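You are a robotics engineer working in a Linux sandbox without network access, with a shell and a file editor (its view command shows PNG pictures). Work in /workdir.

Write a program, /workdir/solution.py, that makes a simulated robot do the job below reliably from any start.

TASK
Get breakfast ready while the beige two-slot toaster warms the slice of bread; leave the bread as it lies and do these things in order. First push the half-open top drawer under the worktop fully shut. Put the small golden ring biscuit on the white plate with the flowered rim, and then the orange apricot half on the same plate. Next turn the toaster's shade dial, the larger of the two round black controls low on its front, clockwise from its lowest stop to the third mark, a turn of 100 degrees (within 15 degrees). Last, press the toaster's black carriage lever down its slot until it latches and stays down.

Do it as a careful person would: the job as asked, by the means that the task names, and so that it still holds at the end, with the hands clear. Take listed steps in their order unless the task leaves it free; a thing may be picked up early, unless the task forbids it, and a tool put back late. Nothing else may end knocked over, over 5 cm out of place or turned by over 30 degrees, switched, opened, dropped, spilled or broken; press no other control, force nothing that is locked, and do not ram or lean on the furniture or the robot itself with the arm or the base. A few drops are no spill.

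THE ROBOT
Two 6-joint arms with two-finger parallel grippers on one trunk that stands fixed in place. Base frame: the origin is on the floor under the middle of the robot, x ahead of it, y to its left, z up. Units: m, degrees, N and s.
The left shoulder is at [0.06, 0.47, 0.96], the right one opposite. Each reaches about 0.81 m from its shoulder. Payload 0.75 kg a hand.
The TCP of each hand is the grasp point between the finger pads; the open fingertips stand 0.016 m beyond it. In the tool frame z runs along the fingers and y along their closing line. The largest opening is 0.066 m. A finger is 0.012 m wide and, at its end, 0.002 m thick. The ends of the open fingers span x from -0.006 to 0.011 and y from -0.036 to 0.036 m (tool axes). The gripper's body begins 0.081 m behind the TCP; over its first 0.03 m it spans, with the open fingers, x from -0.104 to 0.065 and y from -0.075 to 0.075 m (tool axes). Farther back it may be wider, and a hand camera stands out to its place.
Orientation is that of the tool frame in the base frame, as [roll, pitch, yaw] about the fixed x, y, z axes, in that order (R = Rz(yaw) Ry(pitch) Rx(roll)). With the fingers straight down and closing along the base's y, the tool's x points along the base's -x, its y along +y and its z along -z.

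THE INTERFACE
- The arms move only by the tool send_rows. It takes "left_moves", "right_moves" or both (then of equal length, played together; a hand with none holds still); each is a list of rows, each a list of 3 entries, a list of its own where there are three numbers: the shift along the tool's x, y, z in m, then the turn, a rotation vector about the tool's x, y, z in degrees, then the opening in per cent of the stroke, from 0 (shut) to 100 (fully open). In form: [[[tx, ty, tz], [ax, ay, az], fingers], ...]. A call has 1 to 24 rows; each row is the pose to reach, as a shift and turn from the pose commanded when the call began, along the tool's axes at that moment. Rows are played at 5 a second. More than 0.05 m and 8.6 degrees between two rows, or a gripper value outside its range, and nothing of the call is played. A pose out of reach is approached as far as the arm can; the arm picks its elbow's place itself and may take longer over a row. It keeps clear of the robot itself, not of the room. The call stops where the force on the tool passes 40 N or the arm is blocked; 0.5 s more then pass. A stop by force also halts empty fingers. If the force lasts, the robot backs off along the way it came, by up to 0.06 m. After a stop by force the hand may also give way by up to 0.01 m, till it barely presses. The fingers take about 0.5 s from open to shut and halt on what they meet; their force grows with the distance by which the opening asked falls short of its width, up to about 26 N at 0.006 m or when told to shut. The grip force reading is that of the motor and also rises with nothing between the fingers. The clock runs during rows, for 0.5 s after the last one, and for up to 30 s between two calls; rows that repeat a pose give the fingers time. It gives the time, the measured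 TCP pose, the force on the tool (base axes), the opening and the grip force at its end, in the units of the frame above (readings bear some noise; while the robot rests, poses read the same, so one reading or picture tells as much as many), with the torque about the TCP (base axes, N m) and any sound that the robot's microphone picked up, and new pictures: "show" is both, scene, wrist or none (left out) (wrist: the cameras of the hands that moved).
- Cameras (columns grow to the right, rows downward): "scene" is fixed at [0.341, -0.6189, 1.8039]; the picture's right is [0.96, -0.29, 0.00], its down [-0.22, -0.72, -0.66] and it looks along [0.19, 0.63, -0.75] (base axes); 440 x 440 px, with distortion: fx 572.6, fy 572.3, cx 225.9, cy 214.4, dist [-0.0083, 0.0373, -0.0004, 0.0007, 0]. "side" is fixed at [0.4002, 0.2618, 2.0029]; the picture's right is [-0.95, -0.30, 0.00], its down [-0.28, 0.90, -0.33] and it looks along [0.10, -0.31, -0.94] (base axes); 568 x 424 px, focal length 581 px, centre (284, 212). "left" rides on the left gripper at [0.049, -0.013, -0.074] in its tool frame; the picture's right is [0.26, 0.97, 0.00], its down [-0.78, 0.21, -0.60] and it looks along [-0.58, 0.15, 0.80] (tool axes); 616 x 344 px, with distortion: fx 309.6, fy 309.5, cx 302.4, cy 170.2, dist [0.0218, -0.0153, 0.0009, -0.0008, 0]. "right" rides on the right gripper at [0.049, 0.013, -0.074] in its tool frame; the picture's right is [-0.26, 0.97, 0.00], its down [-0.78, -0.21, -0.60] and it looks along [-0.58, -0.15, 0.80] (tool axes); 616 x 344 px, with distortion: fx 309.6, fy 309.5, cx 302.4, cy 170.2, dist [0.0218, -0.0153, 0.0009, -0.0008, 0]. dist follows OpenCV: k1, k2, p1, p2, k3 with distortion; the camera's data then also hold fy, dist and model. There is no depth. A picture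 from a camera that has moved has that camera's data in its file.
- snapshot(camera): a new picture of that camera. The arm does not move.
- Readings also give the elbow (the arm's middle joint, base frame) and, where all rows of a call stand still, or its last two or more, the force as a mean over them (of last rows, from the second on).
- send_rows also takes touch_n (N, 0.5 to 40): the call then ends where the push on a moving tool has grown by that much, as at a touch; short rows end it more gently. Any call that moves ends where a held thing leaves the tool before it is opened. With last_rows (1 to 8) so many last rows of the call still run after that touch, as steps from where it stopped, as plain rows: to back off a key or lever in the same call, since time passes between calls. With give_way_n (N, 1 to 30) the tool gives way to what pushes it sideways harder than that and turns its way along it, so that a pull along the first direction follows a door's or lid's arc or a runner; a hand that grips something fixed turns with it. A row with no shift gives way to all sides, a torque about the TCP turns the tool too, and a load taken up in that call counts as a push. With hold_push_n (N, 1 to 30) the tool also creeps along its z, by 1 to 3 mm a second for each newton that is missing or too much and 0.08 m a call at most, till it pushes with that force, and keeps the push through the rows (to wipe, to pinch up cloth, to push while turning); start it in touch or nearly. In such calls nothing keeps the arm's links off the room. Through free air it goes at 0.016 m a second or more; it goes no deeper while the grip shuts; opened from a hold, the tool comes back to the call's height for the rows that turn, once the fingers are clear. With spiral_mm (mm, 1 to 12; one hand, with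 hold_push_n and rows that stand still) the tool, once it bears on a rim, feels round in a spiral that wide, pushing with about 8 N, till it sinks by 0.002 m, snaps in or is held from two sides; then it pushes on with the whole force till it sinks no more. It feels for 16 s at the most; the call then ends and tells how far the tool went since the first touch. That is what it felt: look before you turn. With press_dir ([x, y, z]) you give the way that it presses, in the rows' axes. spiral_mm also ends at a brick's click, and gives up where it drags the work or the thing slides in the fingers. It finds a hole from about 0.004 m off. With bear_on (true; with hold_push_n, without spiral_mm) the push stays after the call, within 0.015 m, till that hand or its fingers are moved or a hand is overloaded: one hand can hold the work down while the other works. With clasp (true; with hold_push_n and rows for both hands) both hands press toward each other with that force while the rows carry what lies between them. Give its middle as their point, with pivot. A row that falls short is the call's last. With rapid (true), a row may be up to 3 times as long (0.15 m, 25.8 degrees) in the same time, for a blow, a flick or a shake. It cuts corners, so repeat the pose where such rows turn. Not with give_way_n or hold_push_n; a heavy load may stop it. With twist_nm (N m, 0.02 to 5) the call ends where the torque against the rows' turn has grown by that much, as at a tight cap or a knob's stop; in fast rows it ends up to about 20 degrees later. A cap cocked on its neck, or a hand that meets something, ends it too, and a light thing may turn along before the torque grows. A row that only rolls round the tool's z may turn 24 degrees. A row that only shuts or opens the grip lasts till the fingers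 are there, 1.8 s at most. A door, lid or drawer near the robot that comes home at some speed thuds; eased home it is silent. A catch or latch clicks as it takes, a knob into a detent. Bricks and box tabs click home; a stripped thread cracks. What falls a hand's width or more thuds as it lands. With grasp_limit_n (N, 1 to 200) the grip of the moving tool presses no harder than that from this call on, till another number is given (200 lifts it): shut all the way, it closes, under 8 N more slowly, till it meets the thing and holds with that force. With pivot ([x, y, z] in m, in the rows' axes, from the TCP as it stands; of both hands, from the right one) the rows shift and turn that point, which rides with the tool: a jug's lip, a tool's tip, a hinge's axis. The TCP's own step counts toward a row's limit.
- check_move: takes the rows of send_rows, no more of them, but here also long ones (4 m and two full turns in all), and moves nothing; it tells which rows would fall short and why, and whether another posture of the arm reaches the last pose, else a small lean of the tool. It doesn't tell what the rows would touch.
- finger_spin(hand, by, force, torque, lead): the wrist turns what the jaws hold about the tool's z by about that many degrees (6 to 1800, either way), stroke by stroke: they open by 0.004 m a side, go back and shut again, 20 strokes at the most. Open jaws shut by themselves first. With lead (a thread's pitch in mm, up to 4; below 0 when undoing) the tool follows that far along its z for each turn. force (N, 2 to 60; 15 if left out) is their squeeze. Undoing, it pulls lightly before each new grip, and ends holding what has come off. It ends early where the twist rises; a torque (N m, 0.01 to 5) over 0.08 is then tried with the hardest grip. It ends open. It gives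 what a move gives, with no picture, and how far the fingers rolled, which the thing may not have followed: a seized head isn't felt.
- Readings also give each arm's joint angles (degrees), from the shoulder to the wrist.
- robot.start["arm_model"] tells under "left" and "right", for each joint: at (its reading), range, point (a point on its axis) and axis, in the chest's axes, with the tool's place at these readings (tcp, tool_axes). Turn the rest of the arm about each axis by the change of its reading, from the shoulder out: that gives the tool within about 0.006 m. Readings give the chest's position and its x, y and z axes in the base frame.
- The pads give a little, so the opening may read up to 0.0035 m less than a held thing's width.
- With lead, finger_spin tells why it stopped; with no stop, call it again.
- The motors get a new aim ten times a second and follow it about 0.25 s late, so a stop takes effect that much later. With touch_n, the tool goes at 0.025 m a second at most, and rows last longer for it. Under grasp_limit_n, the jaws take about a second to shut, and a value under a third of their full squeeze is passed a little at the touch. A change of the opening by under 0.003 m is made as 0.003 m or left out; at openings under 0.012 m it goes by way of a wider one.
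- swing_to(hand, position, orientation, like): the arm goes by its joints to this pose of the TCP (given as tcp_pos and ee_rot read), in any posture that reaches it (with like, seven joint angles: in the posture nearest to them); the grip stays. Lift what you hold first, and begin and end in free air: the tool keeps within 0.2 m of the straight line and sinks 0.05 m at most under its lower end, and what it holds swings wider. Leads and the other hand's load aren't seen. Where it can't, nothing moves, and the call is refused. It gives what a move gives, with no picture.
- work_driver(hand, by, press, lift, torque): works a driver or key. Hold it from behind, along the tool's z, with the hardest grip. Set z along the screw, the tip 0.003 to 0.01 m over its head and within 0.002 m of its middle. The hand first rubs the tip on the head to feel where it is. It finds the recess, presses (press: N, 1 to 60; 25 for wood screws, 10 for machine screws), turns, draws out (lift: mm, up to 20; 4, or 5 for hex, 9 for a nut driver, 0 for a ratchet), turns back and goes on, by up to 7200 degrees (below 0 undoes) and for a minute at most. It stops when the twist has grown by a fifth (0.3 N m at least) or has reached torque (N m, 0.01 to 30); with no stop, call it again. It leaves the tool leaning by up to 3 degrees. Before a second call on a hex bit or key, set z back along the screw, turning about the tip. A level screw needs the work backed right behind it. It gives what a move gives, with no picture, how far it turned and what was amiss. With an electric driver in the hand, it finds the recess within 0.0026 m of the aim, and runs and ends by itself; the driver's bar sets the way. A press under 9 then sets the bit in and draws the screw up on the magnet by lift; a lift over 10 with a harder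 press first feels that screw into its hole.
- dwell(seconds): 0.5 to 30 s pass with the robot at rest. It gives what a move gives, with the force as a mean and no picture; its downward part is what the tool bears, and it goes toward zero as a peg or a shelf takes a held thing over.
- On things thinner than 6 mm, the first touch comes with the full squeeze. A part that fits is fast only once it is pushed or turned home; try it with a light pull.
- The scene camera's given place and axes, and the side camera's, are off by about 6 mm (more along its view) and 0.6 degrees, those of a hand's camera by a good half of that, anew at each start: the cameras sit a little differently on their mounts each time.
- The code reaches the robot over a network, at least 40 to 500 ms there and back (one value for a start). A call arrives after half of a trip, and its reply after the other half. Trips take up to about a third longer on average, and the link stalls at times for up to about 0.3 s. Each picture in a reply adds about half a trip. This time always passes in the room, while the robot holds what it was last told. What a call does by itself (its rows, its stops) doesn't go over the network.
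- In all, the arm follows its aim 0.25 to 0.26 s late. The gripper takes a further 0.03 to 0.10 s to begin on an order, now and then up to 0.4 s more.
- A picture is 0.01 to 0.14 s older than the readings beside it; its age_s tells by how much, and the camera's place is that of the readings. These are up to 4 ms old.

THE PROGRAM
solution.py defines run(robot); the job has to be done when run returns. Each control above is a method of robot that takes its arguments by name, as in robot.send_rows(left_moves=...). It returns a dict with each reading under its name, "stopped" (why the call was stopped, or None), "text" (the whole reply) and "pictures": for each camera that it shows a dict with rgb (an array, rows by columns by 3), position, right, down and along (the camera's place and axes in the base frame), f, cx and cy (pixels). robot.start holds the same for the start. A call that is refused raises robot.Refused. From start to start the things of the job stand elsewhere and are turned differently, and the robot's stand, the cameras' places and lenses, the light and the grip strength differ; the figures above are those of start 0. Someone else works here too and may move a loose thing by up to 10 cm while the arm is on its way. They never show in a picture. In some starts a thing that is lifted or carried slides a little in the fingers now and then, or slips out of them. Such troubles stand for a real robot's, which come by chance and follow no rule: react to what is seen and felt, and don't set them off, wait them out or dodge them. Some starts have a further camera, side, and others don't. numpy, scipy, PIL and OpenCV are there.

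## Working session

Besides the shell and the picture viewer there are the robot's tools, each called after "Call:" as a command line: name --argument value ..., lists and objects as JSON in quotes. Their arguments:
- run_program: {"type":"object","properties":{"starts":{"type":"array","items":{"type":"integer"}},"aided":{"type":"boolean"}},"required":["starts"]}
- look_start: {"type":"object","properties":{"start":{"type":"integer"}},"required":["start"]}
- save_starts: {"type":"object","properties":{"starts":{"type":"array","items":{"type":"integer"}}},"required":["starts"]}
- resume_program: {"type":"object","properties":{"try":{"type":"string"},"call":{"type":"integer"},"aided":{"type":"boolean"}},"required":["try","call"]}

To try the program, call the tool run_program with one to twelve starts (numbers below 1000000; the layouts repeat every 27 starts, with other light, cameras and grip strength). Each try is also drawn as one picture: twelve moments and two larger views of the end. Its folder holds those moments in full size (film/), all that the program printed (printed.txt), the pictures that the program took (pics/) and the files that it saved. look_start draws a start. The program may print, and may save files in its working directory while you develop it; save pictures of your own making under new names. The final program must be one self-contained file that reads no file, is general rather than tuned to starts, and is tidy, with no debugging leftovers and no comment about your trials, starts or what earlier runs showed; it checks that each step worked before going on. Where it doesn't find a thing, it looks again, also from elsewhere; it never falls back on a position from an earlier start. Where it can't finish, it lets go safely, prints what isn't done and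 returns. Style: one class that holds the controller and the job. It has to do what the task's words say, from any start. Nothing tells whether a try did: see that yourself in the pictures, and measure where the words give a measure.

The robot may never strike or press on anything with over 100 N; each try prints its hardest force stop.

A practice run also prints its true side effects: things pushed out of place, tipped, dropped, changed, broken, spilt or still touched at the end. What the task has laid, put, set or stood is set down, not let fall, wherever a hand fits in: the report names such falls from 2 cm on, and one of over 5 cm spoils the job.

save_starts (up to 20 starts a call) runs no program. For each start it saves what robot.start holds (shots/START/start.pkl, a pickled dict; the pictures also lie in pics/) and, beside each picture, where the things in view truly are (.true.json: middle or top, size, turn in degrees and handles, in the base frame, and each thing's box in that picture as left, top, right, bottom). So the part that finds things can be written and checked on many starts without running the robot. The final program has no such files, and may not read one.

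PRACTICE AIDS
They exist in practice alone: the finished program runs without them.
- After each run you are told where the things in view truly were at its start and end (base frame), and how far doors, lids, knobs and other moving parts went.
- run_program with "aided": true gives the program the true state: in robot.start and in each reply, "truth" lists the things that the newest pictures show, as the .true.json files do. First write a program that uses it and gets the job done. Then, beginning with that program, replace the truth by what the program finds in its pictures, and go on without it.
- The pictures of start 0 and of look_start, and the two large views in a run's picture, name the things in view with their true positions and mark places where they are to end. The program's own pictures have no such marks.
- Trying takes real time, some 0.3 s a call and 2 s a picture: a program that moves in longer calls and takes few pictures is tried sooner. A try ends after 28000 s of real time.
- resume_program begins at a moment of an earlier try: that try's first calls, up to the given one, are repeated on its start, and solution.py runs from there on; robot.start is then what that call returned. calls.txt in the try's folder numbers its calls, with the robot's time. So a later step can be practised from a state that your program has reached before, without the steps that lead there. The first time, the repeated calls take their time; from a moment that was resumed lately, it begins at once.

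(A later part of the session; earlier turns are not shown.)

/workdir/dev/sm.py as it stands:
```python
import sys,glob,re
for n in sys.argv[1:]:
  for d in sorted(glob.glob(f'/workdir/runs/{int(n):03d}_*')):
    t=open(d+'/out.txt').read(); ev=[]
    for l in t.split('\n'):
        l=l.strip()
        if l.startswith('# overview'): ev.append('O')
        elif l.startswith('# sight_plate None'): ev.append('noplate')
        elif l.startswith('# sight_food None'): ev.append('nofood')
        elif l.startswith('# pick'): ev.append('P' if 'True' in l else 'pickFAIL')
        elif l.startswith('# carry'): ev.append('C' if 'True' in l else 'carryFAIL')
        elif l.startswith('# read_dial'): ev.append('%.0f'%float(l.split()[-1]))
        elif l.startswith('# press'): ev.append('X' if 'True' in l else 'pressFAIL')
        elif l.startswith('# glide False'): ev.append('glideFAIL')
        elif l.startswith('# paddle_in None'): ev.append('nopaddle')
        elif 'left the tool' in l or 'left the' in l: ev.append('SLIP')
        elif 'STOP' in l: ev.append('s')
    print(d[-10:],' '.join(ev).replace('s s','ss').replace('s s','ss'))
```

Call:
run_program --starts '[28,35,39,40,44,46,47,48,49,50]' --aided true

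```text
start 28: the program ran to its end; ended at 236 s after 208 calls; force stops 0; side effects: none; picture: runs/025_start28/film.png
truly, at the start (base frame, m): top right sink run drawer middle [0.732, -0.256, 0.778], slid to 0.09 (shut 0.0, open 0.475); ring biscuit middle [0.599, 0.232, 0.915], turned -132.0 degrees; floral plate middle [0.66, 0.05, 0.92], turned 90.0 degrees; apricot half middle [0.608, -0.163, 0.918], turned 50.0 degrees; toaster browning dial middle [0.692, -0.2, 0.948], turned to 0.0 degrees (shut 0.0, open 250.0); toaster lever middle [0.801, -0.17, 1.036], slid to -0.0 (shut 0.0, open 0.076); tongs middle [0.635, 0.456, 0.925], turned 90.0 degrees
truly, at the end (base frame, m): top right sink run drawer middle [0.821, -0.256, 0.778], slid to 0.0008 (shut 0.0, open 0.475); ring biscuit middle [0.642, 0.078, 0.92], turned -108.0 degrees; floral plate middle [0.66, 0.05, 0.92], turned 90.0 degrees; apricot half middle [0.624, 0.024, 0.923], turned 60.0 degrees; toaster browning dial middle [0.692, -0.2, 0.948], turned to 0.0 degrees (shut 0.0, open 250.0); toaster lever middle [0.801, -0.17, 1.036], slid to -0.0 (shut 0.0, open 0.076); tongs middle [0.635, 0.456, 0.925], turned 90.0 degrees
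truly, parts that move: top right sink run drawer slides from 0 (shut) to 475 (open) mm: 90 at the start, 0.8 to 90 on the way, 0.8 at the end; toaster browning dial turns from 0 (shut) to 250 (open) degrees: 0 at the start, 0 to 0 on the way, 0 at the end; toaster lever slides from 0 (shut) to 76 (open) mm: -0 at the start, -0 to -0 on the way, -0 at the end; right hot plate heat dial turns from 210 (shut) to 0 (open) degrees: 210 at the start, 210 to 210 on the way, 210 at the end; waffle iron switch slides from 0 (shut) to 14 (open) mm: -0 at the start, -0 to -0 on the way, -0 at the end; waffle iron lid turns from 0 (shut) to 102 (open) degrees: -0 at the start, -0 to -0 on the way, -0 at the end; toaster cancel button slides from 0 (shut) to 2 (open) mm: -0 at the start, -0 to -0 on the way, -0 at the end; blender speed dial turns from 0 (shut) to 120 (open) degrees: 0 at the start, 0 to 0 on the way, 0 at the end
Breakfast is ready.

start 35: the program ran to its end; ended at 312 s after 231 calls; force stops 2, the hardest at 40 N; side effects: none; picture: runs/025_start35/film.png
truly, at the start (base frame, m): top right sink run drawer middle [0.732, -0.256, 0.778], slid to 0.09 (shut 0.0, open 0.475); ring biscuit middle [0.671, 0.229, 0.915], turned 20.0 degrees; floral plate middle [0.66, 0.05, 0.92], turned 90.0 degrees; apricot half middle [0.612, -0.096, 0.918], turned -159.0 degrees; toaster browning dial middle [0.692, -0.2, 0.948], turned to 0.0 degrees (shut 0.0, open 250.0); toaster lever middle [0.801, -0.17, 1.036], slid to -0.0 (shut 0.0, open 0.076); tongs middle [0.635, 0.456, 0.925], turned 90.0 degrees
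truly, at the end (base frame, m): top right sink run drawer middle [0.822, -0.256, 0.778], slid to 0.0 (shut 0.0, open 0.475); ring biscuit middle [0.645, 0.076, 0.92], turned 52.0 degrees; floral plate middle [0.66, 0.05, 0.92], turned 90.0 degrees; apricot half middle [0.621, 0.024, 0.923], turned -157.0 degrees; toaster browning dial middle [0.692, -0.2, 0.948], turned to 0.0 degrees (shut 0.0, open 250.0); toaster lever middle [0.801, -0.17, 1.036], slid to -0.0 (shut 0.0, open 0.076); tongs middle [0.635, 0.456, 0.925], turned 90.0 degrees
truly, parts that move: top right sink run drawer slides from 0 (shut) to 475 (open) mm: 90 at the start, 0 to 90 on the way, 0 at the end; toaster browning dial turns from 0 (shut) to 250 (open) degrees: 0 at the start, 0 to 0 on the way, 0 at the end; toaster lever slides from 0 (shut) to 76 (open) mm: -0 at the start, -0 to -0 on the way, -0 at the end; right hot plate heat dial turns from 210 (shut) to 0 (open) degrees: 210 at the start, 210 to 210 on the way, 210 at the end; waffle iron switch slides from 0 (shut) to 14 (open) mm: -0 at the start, -0 to -0 on the way, -0 at the end; toaster cancel button slides from 0 (shut) to 2 (open) mm: -0 at the start, -0 to -0 on the way, -0 at the end; waffle iron lid turns from 0 (shut) to 102 (open) degrees: -0 at the start, -0 to -0 on the way, -0 at the end; blender speed dial turns from 0 (shut) to 120 (open) degrees: 0 at the start, 0 to 0 on the way, 0 at the end
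Breakfast is ready.

start 39: the program ran to its end; ended at 218 s after 209 calls; force stops 0; side effects: none; picture: runs/025_start39/film.png
truly, at the start (base frame, m): top right sink run drawer middle [0.732, -0.206, 0.778], slid to 0.09 (shut 0.0, open 0.475); ring biscuit middle [0.613, 0.279, 0.915], turned 37.0 degrees; floral plate middle [0.66, 0.1, 0.92], turned 90.0 degrees; apricot half middle [0.613, -0.124, 0.918], turned 56.0 degrees; toaster browning dial middle [0.692, -0.15, 0.948], turned to 0.0 degrees (shut 0.0, open 250.0); toaster lever middle [0.801, -0.12, 1.036], slid to -0.0 (shut 0.0, open 0.076); tongs middle [0.635, 0.506, 0.925], turned 90.0 degrees
truly, at the end (base frame, m): top right sink run drawer middle [0.822, -0.206, 0.778], slid to 0.0 (shut 0.0, open 0.475); ring biscuit middle [0.642, 0.127, 0.92], turned 94.0 degrees; floral plate middle [0.661, 0.094, 0.92], turned 94.0 degrees; apricot half middle [0.644, 0.059, 0.923], turned 70.0 degrees; toaster browning dial middle [0.692, -0.15, 0.948], turned to 0.0 degrees (shut 0.0, open 250.0); toaster lever middle [0.801, -0.12, 1.036], slid to -0.0 (shut 0.0, open 0.076); tongs middle [0.635, 0.506, 0.925], turned 90.0 degrees
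truly, parts that move: top right sink run drawer slides from 0 (shut) to 475 (open) mm: 90 at the start, 0 to 90 on the way, 0 at the end; toaster browning dial turns from 0 (shut) to 250 (open) degrees: 0 at the start, 0 to 0 on the way, 0 at the end; toaster lever slides from 0 (shut) to 76 (open) mm: -0 at the start, -0 to -0 on the way, -0 at the end; right hot plate heat dial turns from 210 (shut) to 0 (open) degrees: 210 at the start, 210 to 210 on the way, 210 at the end; waffle iron switch slides from 0 (shut) to 14 (open) mm: -0 at the start, -0 to -0 on the way, -0 at the end; waffle iron lid turns from 0 (shut) to 102 (open) degrees: -0 at the start, -0 to -0 on the way, -0 at the end; toaster cancel button slides from 0 (shut) to 2 (open) mm: -0 at the start, -0 to -0 on the way, -0 at the end; blender speed dial turns from 0 (shut) to 120 (open) degrees: 0 at the start, 0 to 0 on the way, 0 at the end
Breakfast is ready.

start 40: the program ran to its end; ended at 329 s after 283 calls; force stops 1, the hardest at 40 N; side effects: none; picture: runs/025_start40/film.png
truly, at the start (base frame, m): top right sink run drawer middle [0.732, -0.206, 0.778], slid to 0.09 (shut 0.0, open 0.475); ring biscuit middle [0.724, 0.292, 0.915], turned 80.0 degrees; floral plate middle [0.66, 0.1, 0.92], turned 90.0 degrees; apricot half middle [0.656, -0.108, 0.918], turned 137.0 degrees; toaster browning dial middle [0.692, -0.15, 0.948], turned to 0.0 degrees (shut 0.0, open 250.0); toaster lever middle [0.801, -0.12, 1.036], slid to -0.0 (shut 0.0, open 0.076); tongs middle [0.635, 0.506, 0.925], turned 90.0 degrees
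truly, at the end (base frame, m): top right sink run drawer middle [0.822, -0.206, 0.778], slid to 0.0 (shut 0.0, open 0.475); ring biscuit middle [0.65, 0.133, 0.92], turned 59.0 degrees; floral plate middle [0.66, 0.1, 0.92], turned 90.0 degrees; apricot half middle [0.644, 0.075, 0.923], turned 131.0 degrees; toaster browning dial middle [0.692, -0.15, 0.948], turned to 0.0 degrees (shut 0.0, open 250.0); toaster lever middle [0.801, -0.12, 1.036], slid to -0.0 (shut 0.0, open 0.076); tongs middle [0.635, 0.506, 0.925], turned 90.0 degrees
truly, parts that move: top right sink run drawer slides from 0 (shut) to 475 (open) mm: 90 at the start, 0 to 90 on the way, 0 at the end; toaster browning dial turns from 0 (shut) to 250 (open) degrees: 0 at the start, 0 to 0 on the way, 0 at the end; toaster lever slides from 0 (shut) to 76 (open) mm: -0 at the start, -0 to -0 on the way, -0 at the end; right hot plate heat dial turns from 210 (shut) to 0 (open) degrees: 210 at the start, 210 to 210 on the way, 210 at the end; waffle iron switch slides from 0 (shut) to 14 (open) mm: -0 at the start, -0 to -0 on the way, -0 at the end; toaster cancel button slides from 0 (shut) to 2 (open) mm: -0 at the start, -0 to -0 on the way, -0 at the end; waffle iron lid turns from 0 (shut) to 102 (open) degrees: -0 at the start, -0 to -0 on the way, -0 at the end; blender speed dial turns from 0 (shut) to 120 (open) degrees: 0 at the start, 0 to 0 on the way, 0 at the end
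Breakfast is ready.

start 44: the program ran to its end; ended at 310 s after 283 calls; force stops 0; side effects: none; picture: runs/025_start44/film.png
truly, at the start (base frame, m): top right sink run drawer middle [0.732, -0.206, 0.778], slid to 0.09 (shut 0.0, open 0.475); ring biscuit middle [0.716, 0.329, 0.915], turned 45.0 degrees; floral plate middle [0.66, 0.1, 0.92], turned 90.0 degrees; apricot half middle [0.637, -0.138, 0.918], turned 17.0 degrees; toaster browning dial middle [0.692, -0.15, 0.948], turned to 0.0 degrees (shut 0.0, open 250.0); toaster lever middle [0.801, -0.12, 1.036], slid to -0.0 (shut 0.0, open 0.076); tongs middle [0.635, 0.506, 0.925], turned 90.0 degrees
truly, at the end (base frame, m): top right sink run drawer middle [0.822, -0.206, 0.778], slid to 0.0001 (shut 0.0, open 0.475); ring biscuit middle [0.635, 0.127, 0.92], turned 21.0 degrees; floral plate middle [0.66, 0.1, 0.92], turned 90.0 degrees; apricot half middle [0.637, 0.044, 0.926], turned -1.0 degrees; toaster browning dial middle [0.692, -0.15, 0.948], turned to 0.0 degrees (shut 0.0, open 250.0); toaster lever middle [0.801, -0.12, 1.036], slid to -0.0 (shut 0.0, open 0.076); tongs middle [0.635, 0.506, 0.925], turned 90.0 degrees
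truly, parts that move: top right sink run drawer slides from 0 (shut) to 475 (open) mm: 90 at the start, 0.1 to 90 on the way, 0.1 at the end; toaster browning dial turns from 0 (shut) to 250 (open) degrees: 0 at the start, 0 to 0 on the way, 0 at the end; toaster lever slides from 0 (shut) to 76 (open) mm: -0 at the start, -0 to -0 on the way, -0 at the end; right hot plate heat dial turns from 210 (shut) to 0 (open) degrees: 210 at the start, 210 to 210 on the way, 210 at the end; waffle iron switch slides from 0 (shut) to 14 (open) mm: -0 at the start, -0 to -0 on the way, -0 at the end; toaster cancel button slides from 0 (shut) to 2 (open) mm: -0 at the start, -0 to -0 on the way, -0 at the end; waffle iron lid turns from 0 (shut) to 102 (open) degrees: -0 at the start, -0 to -0 on the way, -0 at the end; blender speed dial turns from 0 (shut) to 120 (open) degrees: 0 at the start, 0 to 0 on the way, 0 at the end
Breakfast is ready.

start 46: the program ran to its end; ended at 493 s after 458 calls; force stops 0; side effects: none; picture: runs/025_start46/film.png
truly, at the start (base frame, m): top right sink run drawer middle [0.732, -0.206, 0.778], slid to 0.09 (shut 0.0, open 0.475); ring biscuit middle [0.679, 0.254, 0.915], turned 19.0 degrees; floral plate middle [0.66, 0.1, 0.92], turned 90.0 degrees; apricot half middle [0.656, -0.095, 0.918], turned 66.0 degrees; toaster browning dial middle [0.692, -0.15, 0.948], turned to 0.0 degrees (shut 0.0, open 250.0); toaster lever middle [0.801, -0.12, 1.036], slid to -0.0 (shut 0.0, open 0.076); tongs middle [0.635, 0.506, 0.925], turned 90.0 degrees
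truly, at the end (base frame, m): top right sink run drawer middle [0.822, -0.206, 0.778], slid to 0.0 (shut 0.0, open 0.475); ring biscuit middle [0.664, 0.239, 0.93], turned -22.0 degrees; floral plate middle [0.66, 0.1, 0.92], turned 90.0 degrees; apricot half middle [0.656, -0.095, 0.918], turned 66.0 degrees; toaster browning dial middle [0.692, -0.15, 0.948], turned to 0.0 degrees (shut 0.0, open 250.0); toaster lever middle [0.801, -0.12, 1.036], slid to -0.0 (shut 0.0, open 0.076); tongs middle [0.635, 0.506, 0.925], turned 90.0 degrees
truly, parts that move: top right sink run drawer slides from 0 (shut) to 475 (open) mm: 90 at the start, 0 to 90 on the way, 0 at the end; toaster browning dial turns from 0 (shut) to 250 (open) degrees: 0 at the start, 0 to 0 on the way, 0 at the end; toaster lever slides from 0 (shut) to 76 (open) mm: -0 at the start, -0 to -0 on the way, -0 at the end; right hot plate heat dial turns from 210 (shut) to 0 (open) degrees: 210 at the start, 210 to 210 on the way, 210 at the end; waffle iron switch slides from 0 (shut) to 14 (open) mm: -0 at the start, -0 to -0 on the way, -0 at the end; toaster cancel button slides from 0 (shut) to 2 (open) mm: -0 at the start, -0 to -0 on the way, -0 at the end; waffle iron lid turns from 0 (shut) to 102 (open) degrees: -0 at the start, -0 to -0 on the way, -0 at the end; blender speed dial turns from 0 (shut) to 120 (open) degrees: 0 at the start, 0 to 0 on the way, 0 at the end
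Stopped: the ring biscuit did not get onto the plate. Not done: the biscuit onto the plate, the apricot onto the plate, setting the dial, pressing the lever.

start 47: the program ran to its end; ended at 337 s after 305 calls; force stops 0; side effects: none; picture: runs/025_start47/film.png
truly, at the start (base frame, m): top right sink run drawer middle [0.732, -0.206, 0.778], slid to 0.09 (shut 0.0, open 0.475); ring biscuit middle [0.684, 0.327, 0.915], turned -80.0 degrees; floral plate middle [0.655, 0.118, 0.92], turned 0.0 degrees; apricot half middle [0.596, -0.088, 0.918], turned 48.0 degrees; toaster browning dial middle [0.692, -0.15, 0.948], turned to 0.0 degrees (shut 0.0, open 250.0); toaster lever middle [0.801, -0.12, 1.036], slid to -0.0 (shut 0.0, open 0.076); tongs middle [0.635, 0.506, 0.925], turned 90.0 degrees
truly, at the end (base frame, m): top right sink run drawer middle [0.822, -0.206, 0.778], slid to 0.0 (shut 0.0, open 0.475); ring biscuit middle [0.656, 0.212, 0.936], turned -90.0 degrees; floral plate middle [0.655, 0.118, 0.92], turned 1.0 degrees; apricot half middle [0.596, -0.088, 0.918], turned 48.0 degrees; toaster browning dial middle [0.692, -0.15, 0.948], turned to 0.0 degrees (shut 0.0, open 250.0); toaster lever middle [0.801, -0.12, 1.036], slid to -0.0 (shut 0.0, open 0.076); tongs middle [0.635, 0.506, 0.925], turned 90.0 degrees
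truly, parts that move: top right sink run drawer slides from 0 (shut) to 475 (open) mm: 90 at the start, 0 to 90 on the way, 0 at the end; toaster browning dial turns from 0 (shut) to 250 (open) degrees: 0 at the start, 0 to 0 on the way, 0 at the end; toaster lever slides from 0 (shut) to 76 (open) mm: -0 at the start, -0 to -0 on the way, -0 at the end; right hot plate heat dial turns from 210 (shut) to 0 (open) degrees: 210 at the start, 210 to 210 on the way, 210 at the end; waffle iron switch slides from 0 (shut) to 14 (open) mm: -0 at the start, -0 to -0 on the way, -0 at the end; toaster cancel button slides from 0 (shut) to 2 (open) mm: -0 at the start, -0 to -0 on the way, -0 at the end; waffle iron lid turns from 0 (shut) to 102 (open) degrees: -0 at the start, -0 to -0 on the way, -0 at the end; blender speed dial turns from 0 (shut) to 120 (open) degrees: 0 at the start, 0 to 0 on the way, 0 at the end
Stopped: the ring biscuit did not get onto the plate. Not done: the biscuit onto the plate, the apricot onto the plate, setting the dial, pressing the lever.

start 48: the program ran to its end; ended at 606 s after 609 calls; force stops 0; side effects: apricot half was let fall 3 cm into its place; picture: runs/025_start48/film.png
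truly, at the start (base frame, m): top right sink run drawer middle [0.732, -0.206, 0.778], slid to 0.09 (shut 0.0, open 0.475); ring biscuit middle [0.623, 0.312, 0.915], turned -64.0 degrees; floral plate middle [0.66, 0.1, 0.92], turned 90.0 degrees; apricot half middle [0.607, -0.139, 0.918], turned 178.0 degrees; toaster browning dial middle [0.692, -0.15, 0.948], turned to 0.0 degrees (shut 0.0, open 250.0); toaster lever middle [0.801, -0.12, 1.036], slid to -0.0 (shut 0.0, open 0.076); tongs middle [0.635, 0.506, 0.925], turned 90.0 degrees
truly, at the end (base frame, m): top right sink run drawer middle [0.822, -0.206, 0.778], slid to 0.0 (shut 0.0, open 0.475); ring biscuit middle [0.636, 0.127, 0.92], turned -27.0 degrees; floral plate middle [0.66, 0.1, 0.92], turned 90.0 degrees; apricot half middle [0.623, -0.006, 0.921], turned 178.0 degrees; toaster browning dial middle [0.692, -0.15, 0.948], turned to 0.0 degrees (shut 0.0, open 250.0); toaster lever middle [0.801, -0.12, 1.036], slid to -0.0 (shut 0.0, open 0.076); tongs middle [0.635, 0.506, 0.925], turned 90.0 degrees
truly, parts that move: top right sink run drawer slides from 0 (shut) to 475 (open) mm: 90 at the start, 0 to 90 on the way, 0 at the end; toaster browning dial turns from 0 (shut) to 250 (open) degrees: 0 at the start, 0 to 0 on the way, 0 at the end; toaster lever slides from 0 (shut) to 76 (open) mm: -0 at the start, -0 to -0 on the way, -0 at the end; right hot plate heat dial turns from 210 (shut) to 0 (open) degrees: 210 at the start, 210 to 210 on the way, 210 at the end; waffle iron switch slides from 0 (shut) to 14 (open) mm: -0 at the start, -0 to -0 on the way, -0 at the end; waffle iron lid turns from 0 (shut) to 102 (open) degrees: -0 at the start, -0 to -0 on the way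, -0 at the end; toaster cancel button slides from 0 (shut) to 2 (open) mm: -0 at the start, -0 to -0 on the way, -0 at the end; blender speed dial turns from 0 (shut) to 120 (open) degrees: 0 at the start, 0 to 0 on the way, 0 at the end
Stopped: the apricot half did not get onto the plate. Not done: the apricot onto the plate, setting the dial, pressing the lever.

start 49: the program ran to its end; ended at 429 s after 287 calls; force stops 0; side effects: none; picture: runs/025_start49/film.png
truly, at the start (base frame, m): top right sink run drawer middle [0.732, -0.206, 0.778], slid to 0.09 (shut 0.0, open 0.475); ring biscuit middle [0.685, 0.303, 0.915], turned -70.0 degrees; floral plate middle [0.66, 0.1, 0.92], turned 90.0 degrees; apricot half middle [0.652, -0.109, 0.918], turned -87.0 degrees; toaster browning dial middle [0.692, -0.15, 0.948], turned to 0.0 degrees (shut 0.0, open 250.0); toaster lever middle [0.801, -0.12, 1.036], slid to -0.0 (shut 0.0, open 0.076); tongs middle [0.635, 0.506, 0.925], turned 90.0 degrees
truly, at the end (base frame, m): top right sink run drawer middle [0.822, -0.206, 0.778], slid to 0.0001 (shut 0.0, open 0.475); ring biscuit middle [0.645, 0.126, 0.92], turned -63.0 degrees; floral plate middle [0.66, 0.1, 0.92], turned 90.0 degrees; apricot half middle [0.661, 0.072, 0.923], turned -92.0 degrees; toaster browning dial middle [0.692, -0.15, 0.948], turned to 0.0 degrees (shut 0.0, open 250.0); toaster lever middle [0.801, -0.12, 1.036], slid to -0.0 (shut 0.0, open 0.076); tongs middle [0.635, 0.506, 0.925], turned 90.0 degrees
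truly, parts that move: top right sink run drawer slides from 0 (shut) to 475 (open) mm: 90 at the start, 0.1 to 90 on the way, 0.1 at the end; toaster browning dial turns from 0 (shut) to 250 (open) degrees: 0 at the start, 0 to 0 on the way, 0 at the end; toaster lever slides from 0 (shut) to 76 (open) mm: -0 at the start, -0 to -0 on the way, -0 at the end; right hot plate heat dial turns from 210 (shut) to 0 (open) degrees: 210 at the start, 210 to 210 on the way, 210 at the end; waffle iron switch slides from 0 (shut) to 14 (open) mm: -0 at the start, -0 to -0 on the way, -0 at the end; toaster cancel button slides from 0 (shut) to 2 (open) mm: -0 at the start, -0 to -0 on the way, -0 at the end; waffle iron lid turns from 0 (shut) to 102 (open) degrees: -0 at the start, -0 to -0 on the way, -0 at the end; blender speed dial turns from 0 (shut) to 120 (open) degrees: 0 at the start, 0 to 0 on the way, 0 at the end
Breakfast is ready.

start 50: the program ran to its end; ended at 343 s after 297 calls; force stops 0; side effects: none; picture: runs/025_start50/film.png
truly, at the start (base frame, m): top right sink run drawer middle [0.732, -0.206, 0.778], slid to 0.09 (shut 0.0, open 0.475); ring biscuit middle [0.678, 0.256, 0.915], turned 127.0 degrees; floral plate middle [0.66, 0.1, 0.92], turned 90.0 degrees; apricot half middle [0.648, -0.103, 0.918], turned -73.0 degrees; toaster browning dial middle [0.692, -0.15, 0.948], turned to 0.0 degrees (shut 0.0, open 250.0); toaster lever middle [0.801, -0.12, 1.036], slid to -0.0 (shut 0.0, open 0.076); tongs middle [0.635, 0.506, 0.925], turned 90.0 degrees
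truly, at the end (base frame, m): top right sink run drawer middle [0.822, -0.206, 0.778], slid to 0.0 (shut 0.0, open 0.475); ring biscuit middle [0.643, 0.126, 0.92], turned -180.0 degrees; floral plate middle [0.66, 0.1, 0.92], turned 90.0 degrees; apricot half middle [0.695, 0.071, 0.923], turned -89.0 degrees; toaster browning dial middle [0.692, -0.15, 0.948], turned to 0.0 degrees (shut 0.0, open 250.0); toaster lever middle [0.801, -0.12, 1.036], slid to -0.0 (shut 0.0, open 0.076); tongs middle [0.635, 0.506, 0.925], turned 90.0 degrees
truly, parts that move: top right sink run drawer slides from 0 (shut) to 475 (open) mm: 90 at the start, -0 to 90 on the way, 0 at the end; toaster browning dial turns from 0 (shut) to 250 (open) degrees: 0 at the start, 0 to 0 on the way, 0 at the end; toaster lever slides from 0 (shut) to 76 (open) mm: -0 at the start, -0 to -0 on the way, -0 at the end; right hot plate heat dial turns from 210 (shut) to 0 (open) degrees: 210 at the start, 210 to 210 on the way, 210 at the end; waffle iron switch slides from 0 (shut) to 14 (open) mm: -0 at the start, -0 to -0 on the way, -0 at the end; waffle iron lid turns from 0 (shut) to 102 (open) degrees: -0 at the start, -0 to -0 on the way, -0 at the end; toaster cancel button slides from 0 (shut) to 2 (open) mm: -0 at the start, -0 to -0 on the way, -0 at the end; blender speed dial turns from 0 (shut) to 120 (open) degrees: 0 at the start, 0 to 0 on the way, 0 at the end
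Breakfast is ready.
```

```bash
cd /workdir/dev; sed -i "s/elif l.startswith('# pick')/elif 'DROP' in l: ev.append('DROP')\n        elif l.startswith('# pick')/" sm.py; python3 sm.py 25 | cut -c1-170; for s in 46 47 48; do echo "== $s"; grep "# overview\|# sight_food\|DROP\|# pick\|# stance" ../runs/025_start$s/out.txt | sed 's/ *# //; s/kind=[a-z]* [a-z]* //' | cut -c1-75 | awk '/DROP/{n++} {a[NR]=$0; if(/DROP/) last=NR} END{for(i=last;i<last+13;i++) print a[i]}'; done
```

```text
25_start28 pressFAIL O P DROP O P C O O P C O
25_start35 pressFAIL O P DROP O s P C s O O P C O
25_start39 pressFAIL O P DROP O P C O O P C O
25_start40 pressFAIL O P C O O s P DROP O P DROP O P C O P C O
25_start44 pressFAIL O P C O O P C O P DROP O P C O P DROP O
25_start46 pressFAIL O P DROP O SLIP P carryFAIL O pickFAIL O nofood O nofood O nofood O nofood O nofood O nofood O nofood O nofood O nofood
25_start47 pressFAIL O P DROP O O O O O O O O O O O
25_start48 pressFAIL O P DROP O P C O O P C O P DROP O nofood O nofood O nofood O nofood O nofood O nofood O nofood O nofood O nofood O nofood
25_start49 pressFAIL O P DROP O P C O O P DROP O P C O P C O
25_start50 pressFAIL O P DROP O P C O O P C O P DROP O P C O
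== 46
DROP 0.29
overview {place=[0.6499 0.2023 0.917 ] on_rim=[0.6428 0.2074 0.931 ]}
stance {place=[0.635  0.2097 0.9276] gap=-0.0022 h-44 t35}
stance {gap=-1}
stance {place=[0.636  0.2102 0.9276] gap=0.0116 h-84 t35}
sight_food {place=[0.6672 0.2194 0.9202] level=0.9095}
stance {place=[0.6664 0.2209 0.9384] gap=0.0063 h-62 t35}
pick True
overview {place=[0.6847 0.2473 0.917 ] on_rim=[0.6627 0.2378 0.931 ]}
stance {place=[0.6689 0.2529 0.9276] gap=0.0136 h-20 t35}
sight_food {place=[0.6644 0.2404 0.9253] level=0.9095}
stance {place=[0.6628 0.241  0.9434] gap=0.0092 h-21 t35}
pick False
== 47
DROP 0.63
overview {place=[0.6708 0.2415 0.917 ] on_rim=[0.6636 0.228  0.931 ]}
stance {place=[0.6555 0.2479 0.9276] gap=-0.0019 h-41 t35}
stance {gap=-1}
stance {place=[0.6564 0.2487 0.9274] gap=0.0119 h-81 t39}
sight_food {place=[0.6745 0.2113 0.912 ] level=0.912}
stance {place=[0.6729 0.212  0.9276] gap=-0.0076 h-23 t35}
stance {gap=-1}
overview {place=[0.6711 0.2415 0.917 ] on_rim=[0.6639 0.2281 0.931 ]}
stance {place=[0.6558 0.2479 0.9276] gap=-0.003 h-41 t35}
stance {gap=-1}
stance {place=[0.6568 0.2487 0.9274] gap=0.0109 h-81 t39}
sight_food {place=[0.6767 0.2117 0.91  ] level=0.91}
== 48
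DROP 0.46
overview {place=[ 0.631  -0.0568  0.917 ] on_rim=[ 0.6247 -0.041   0.931 ]}
stance {place=[ 0.6179 -0.0447  0.9253] gap=-0.0121 h-43 t57}
stance {place=[ 0.6174 -0.0666  0.9276] gap=0.012 h36 t35}
sight_food {place=[ 0.6311 -0.004   0.9095] level=0.9095}
stance {place=[ 0.6297 -0.0063  0.9259] gap=-0.0017 h59 t53}
stance {place=[ 0.6166 -0.0453  0.9243] gap=0.0032 h-23 t63}
sight_food None
overview {place=[ 0.631  -0.0568  0.917 ] on_rim=[ 0.6247 -0.041   0.931 ]}
stance {place=[ 0.6179 -0.0447  0.9253] gap=-0.0123 h-43 t57}
stance {place=[ 0.6174 -0.0666  0.9276] gap=0.0126 h36 t35}
sight_food {place=[ 0.63   -0.0037  0.91  ] level=0.91}
stance {place=[ 0.6286 -0.006   0.9259] gap=-0.0013 h59 t53}
```

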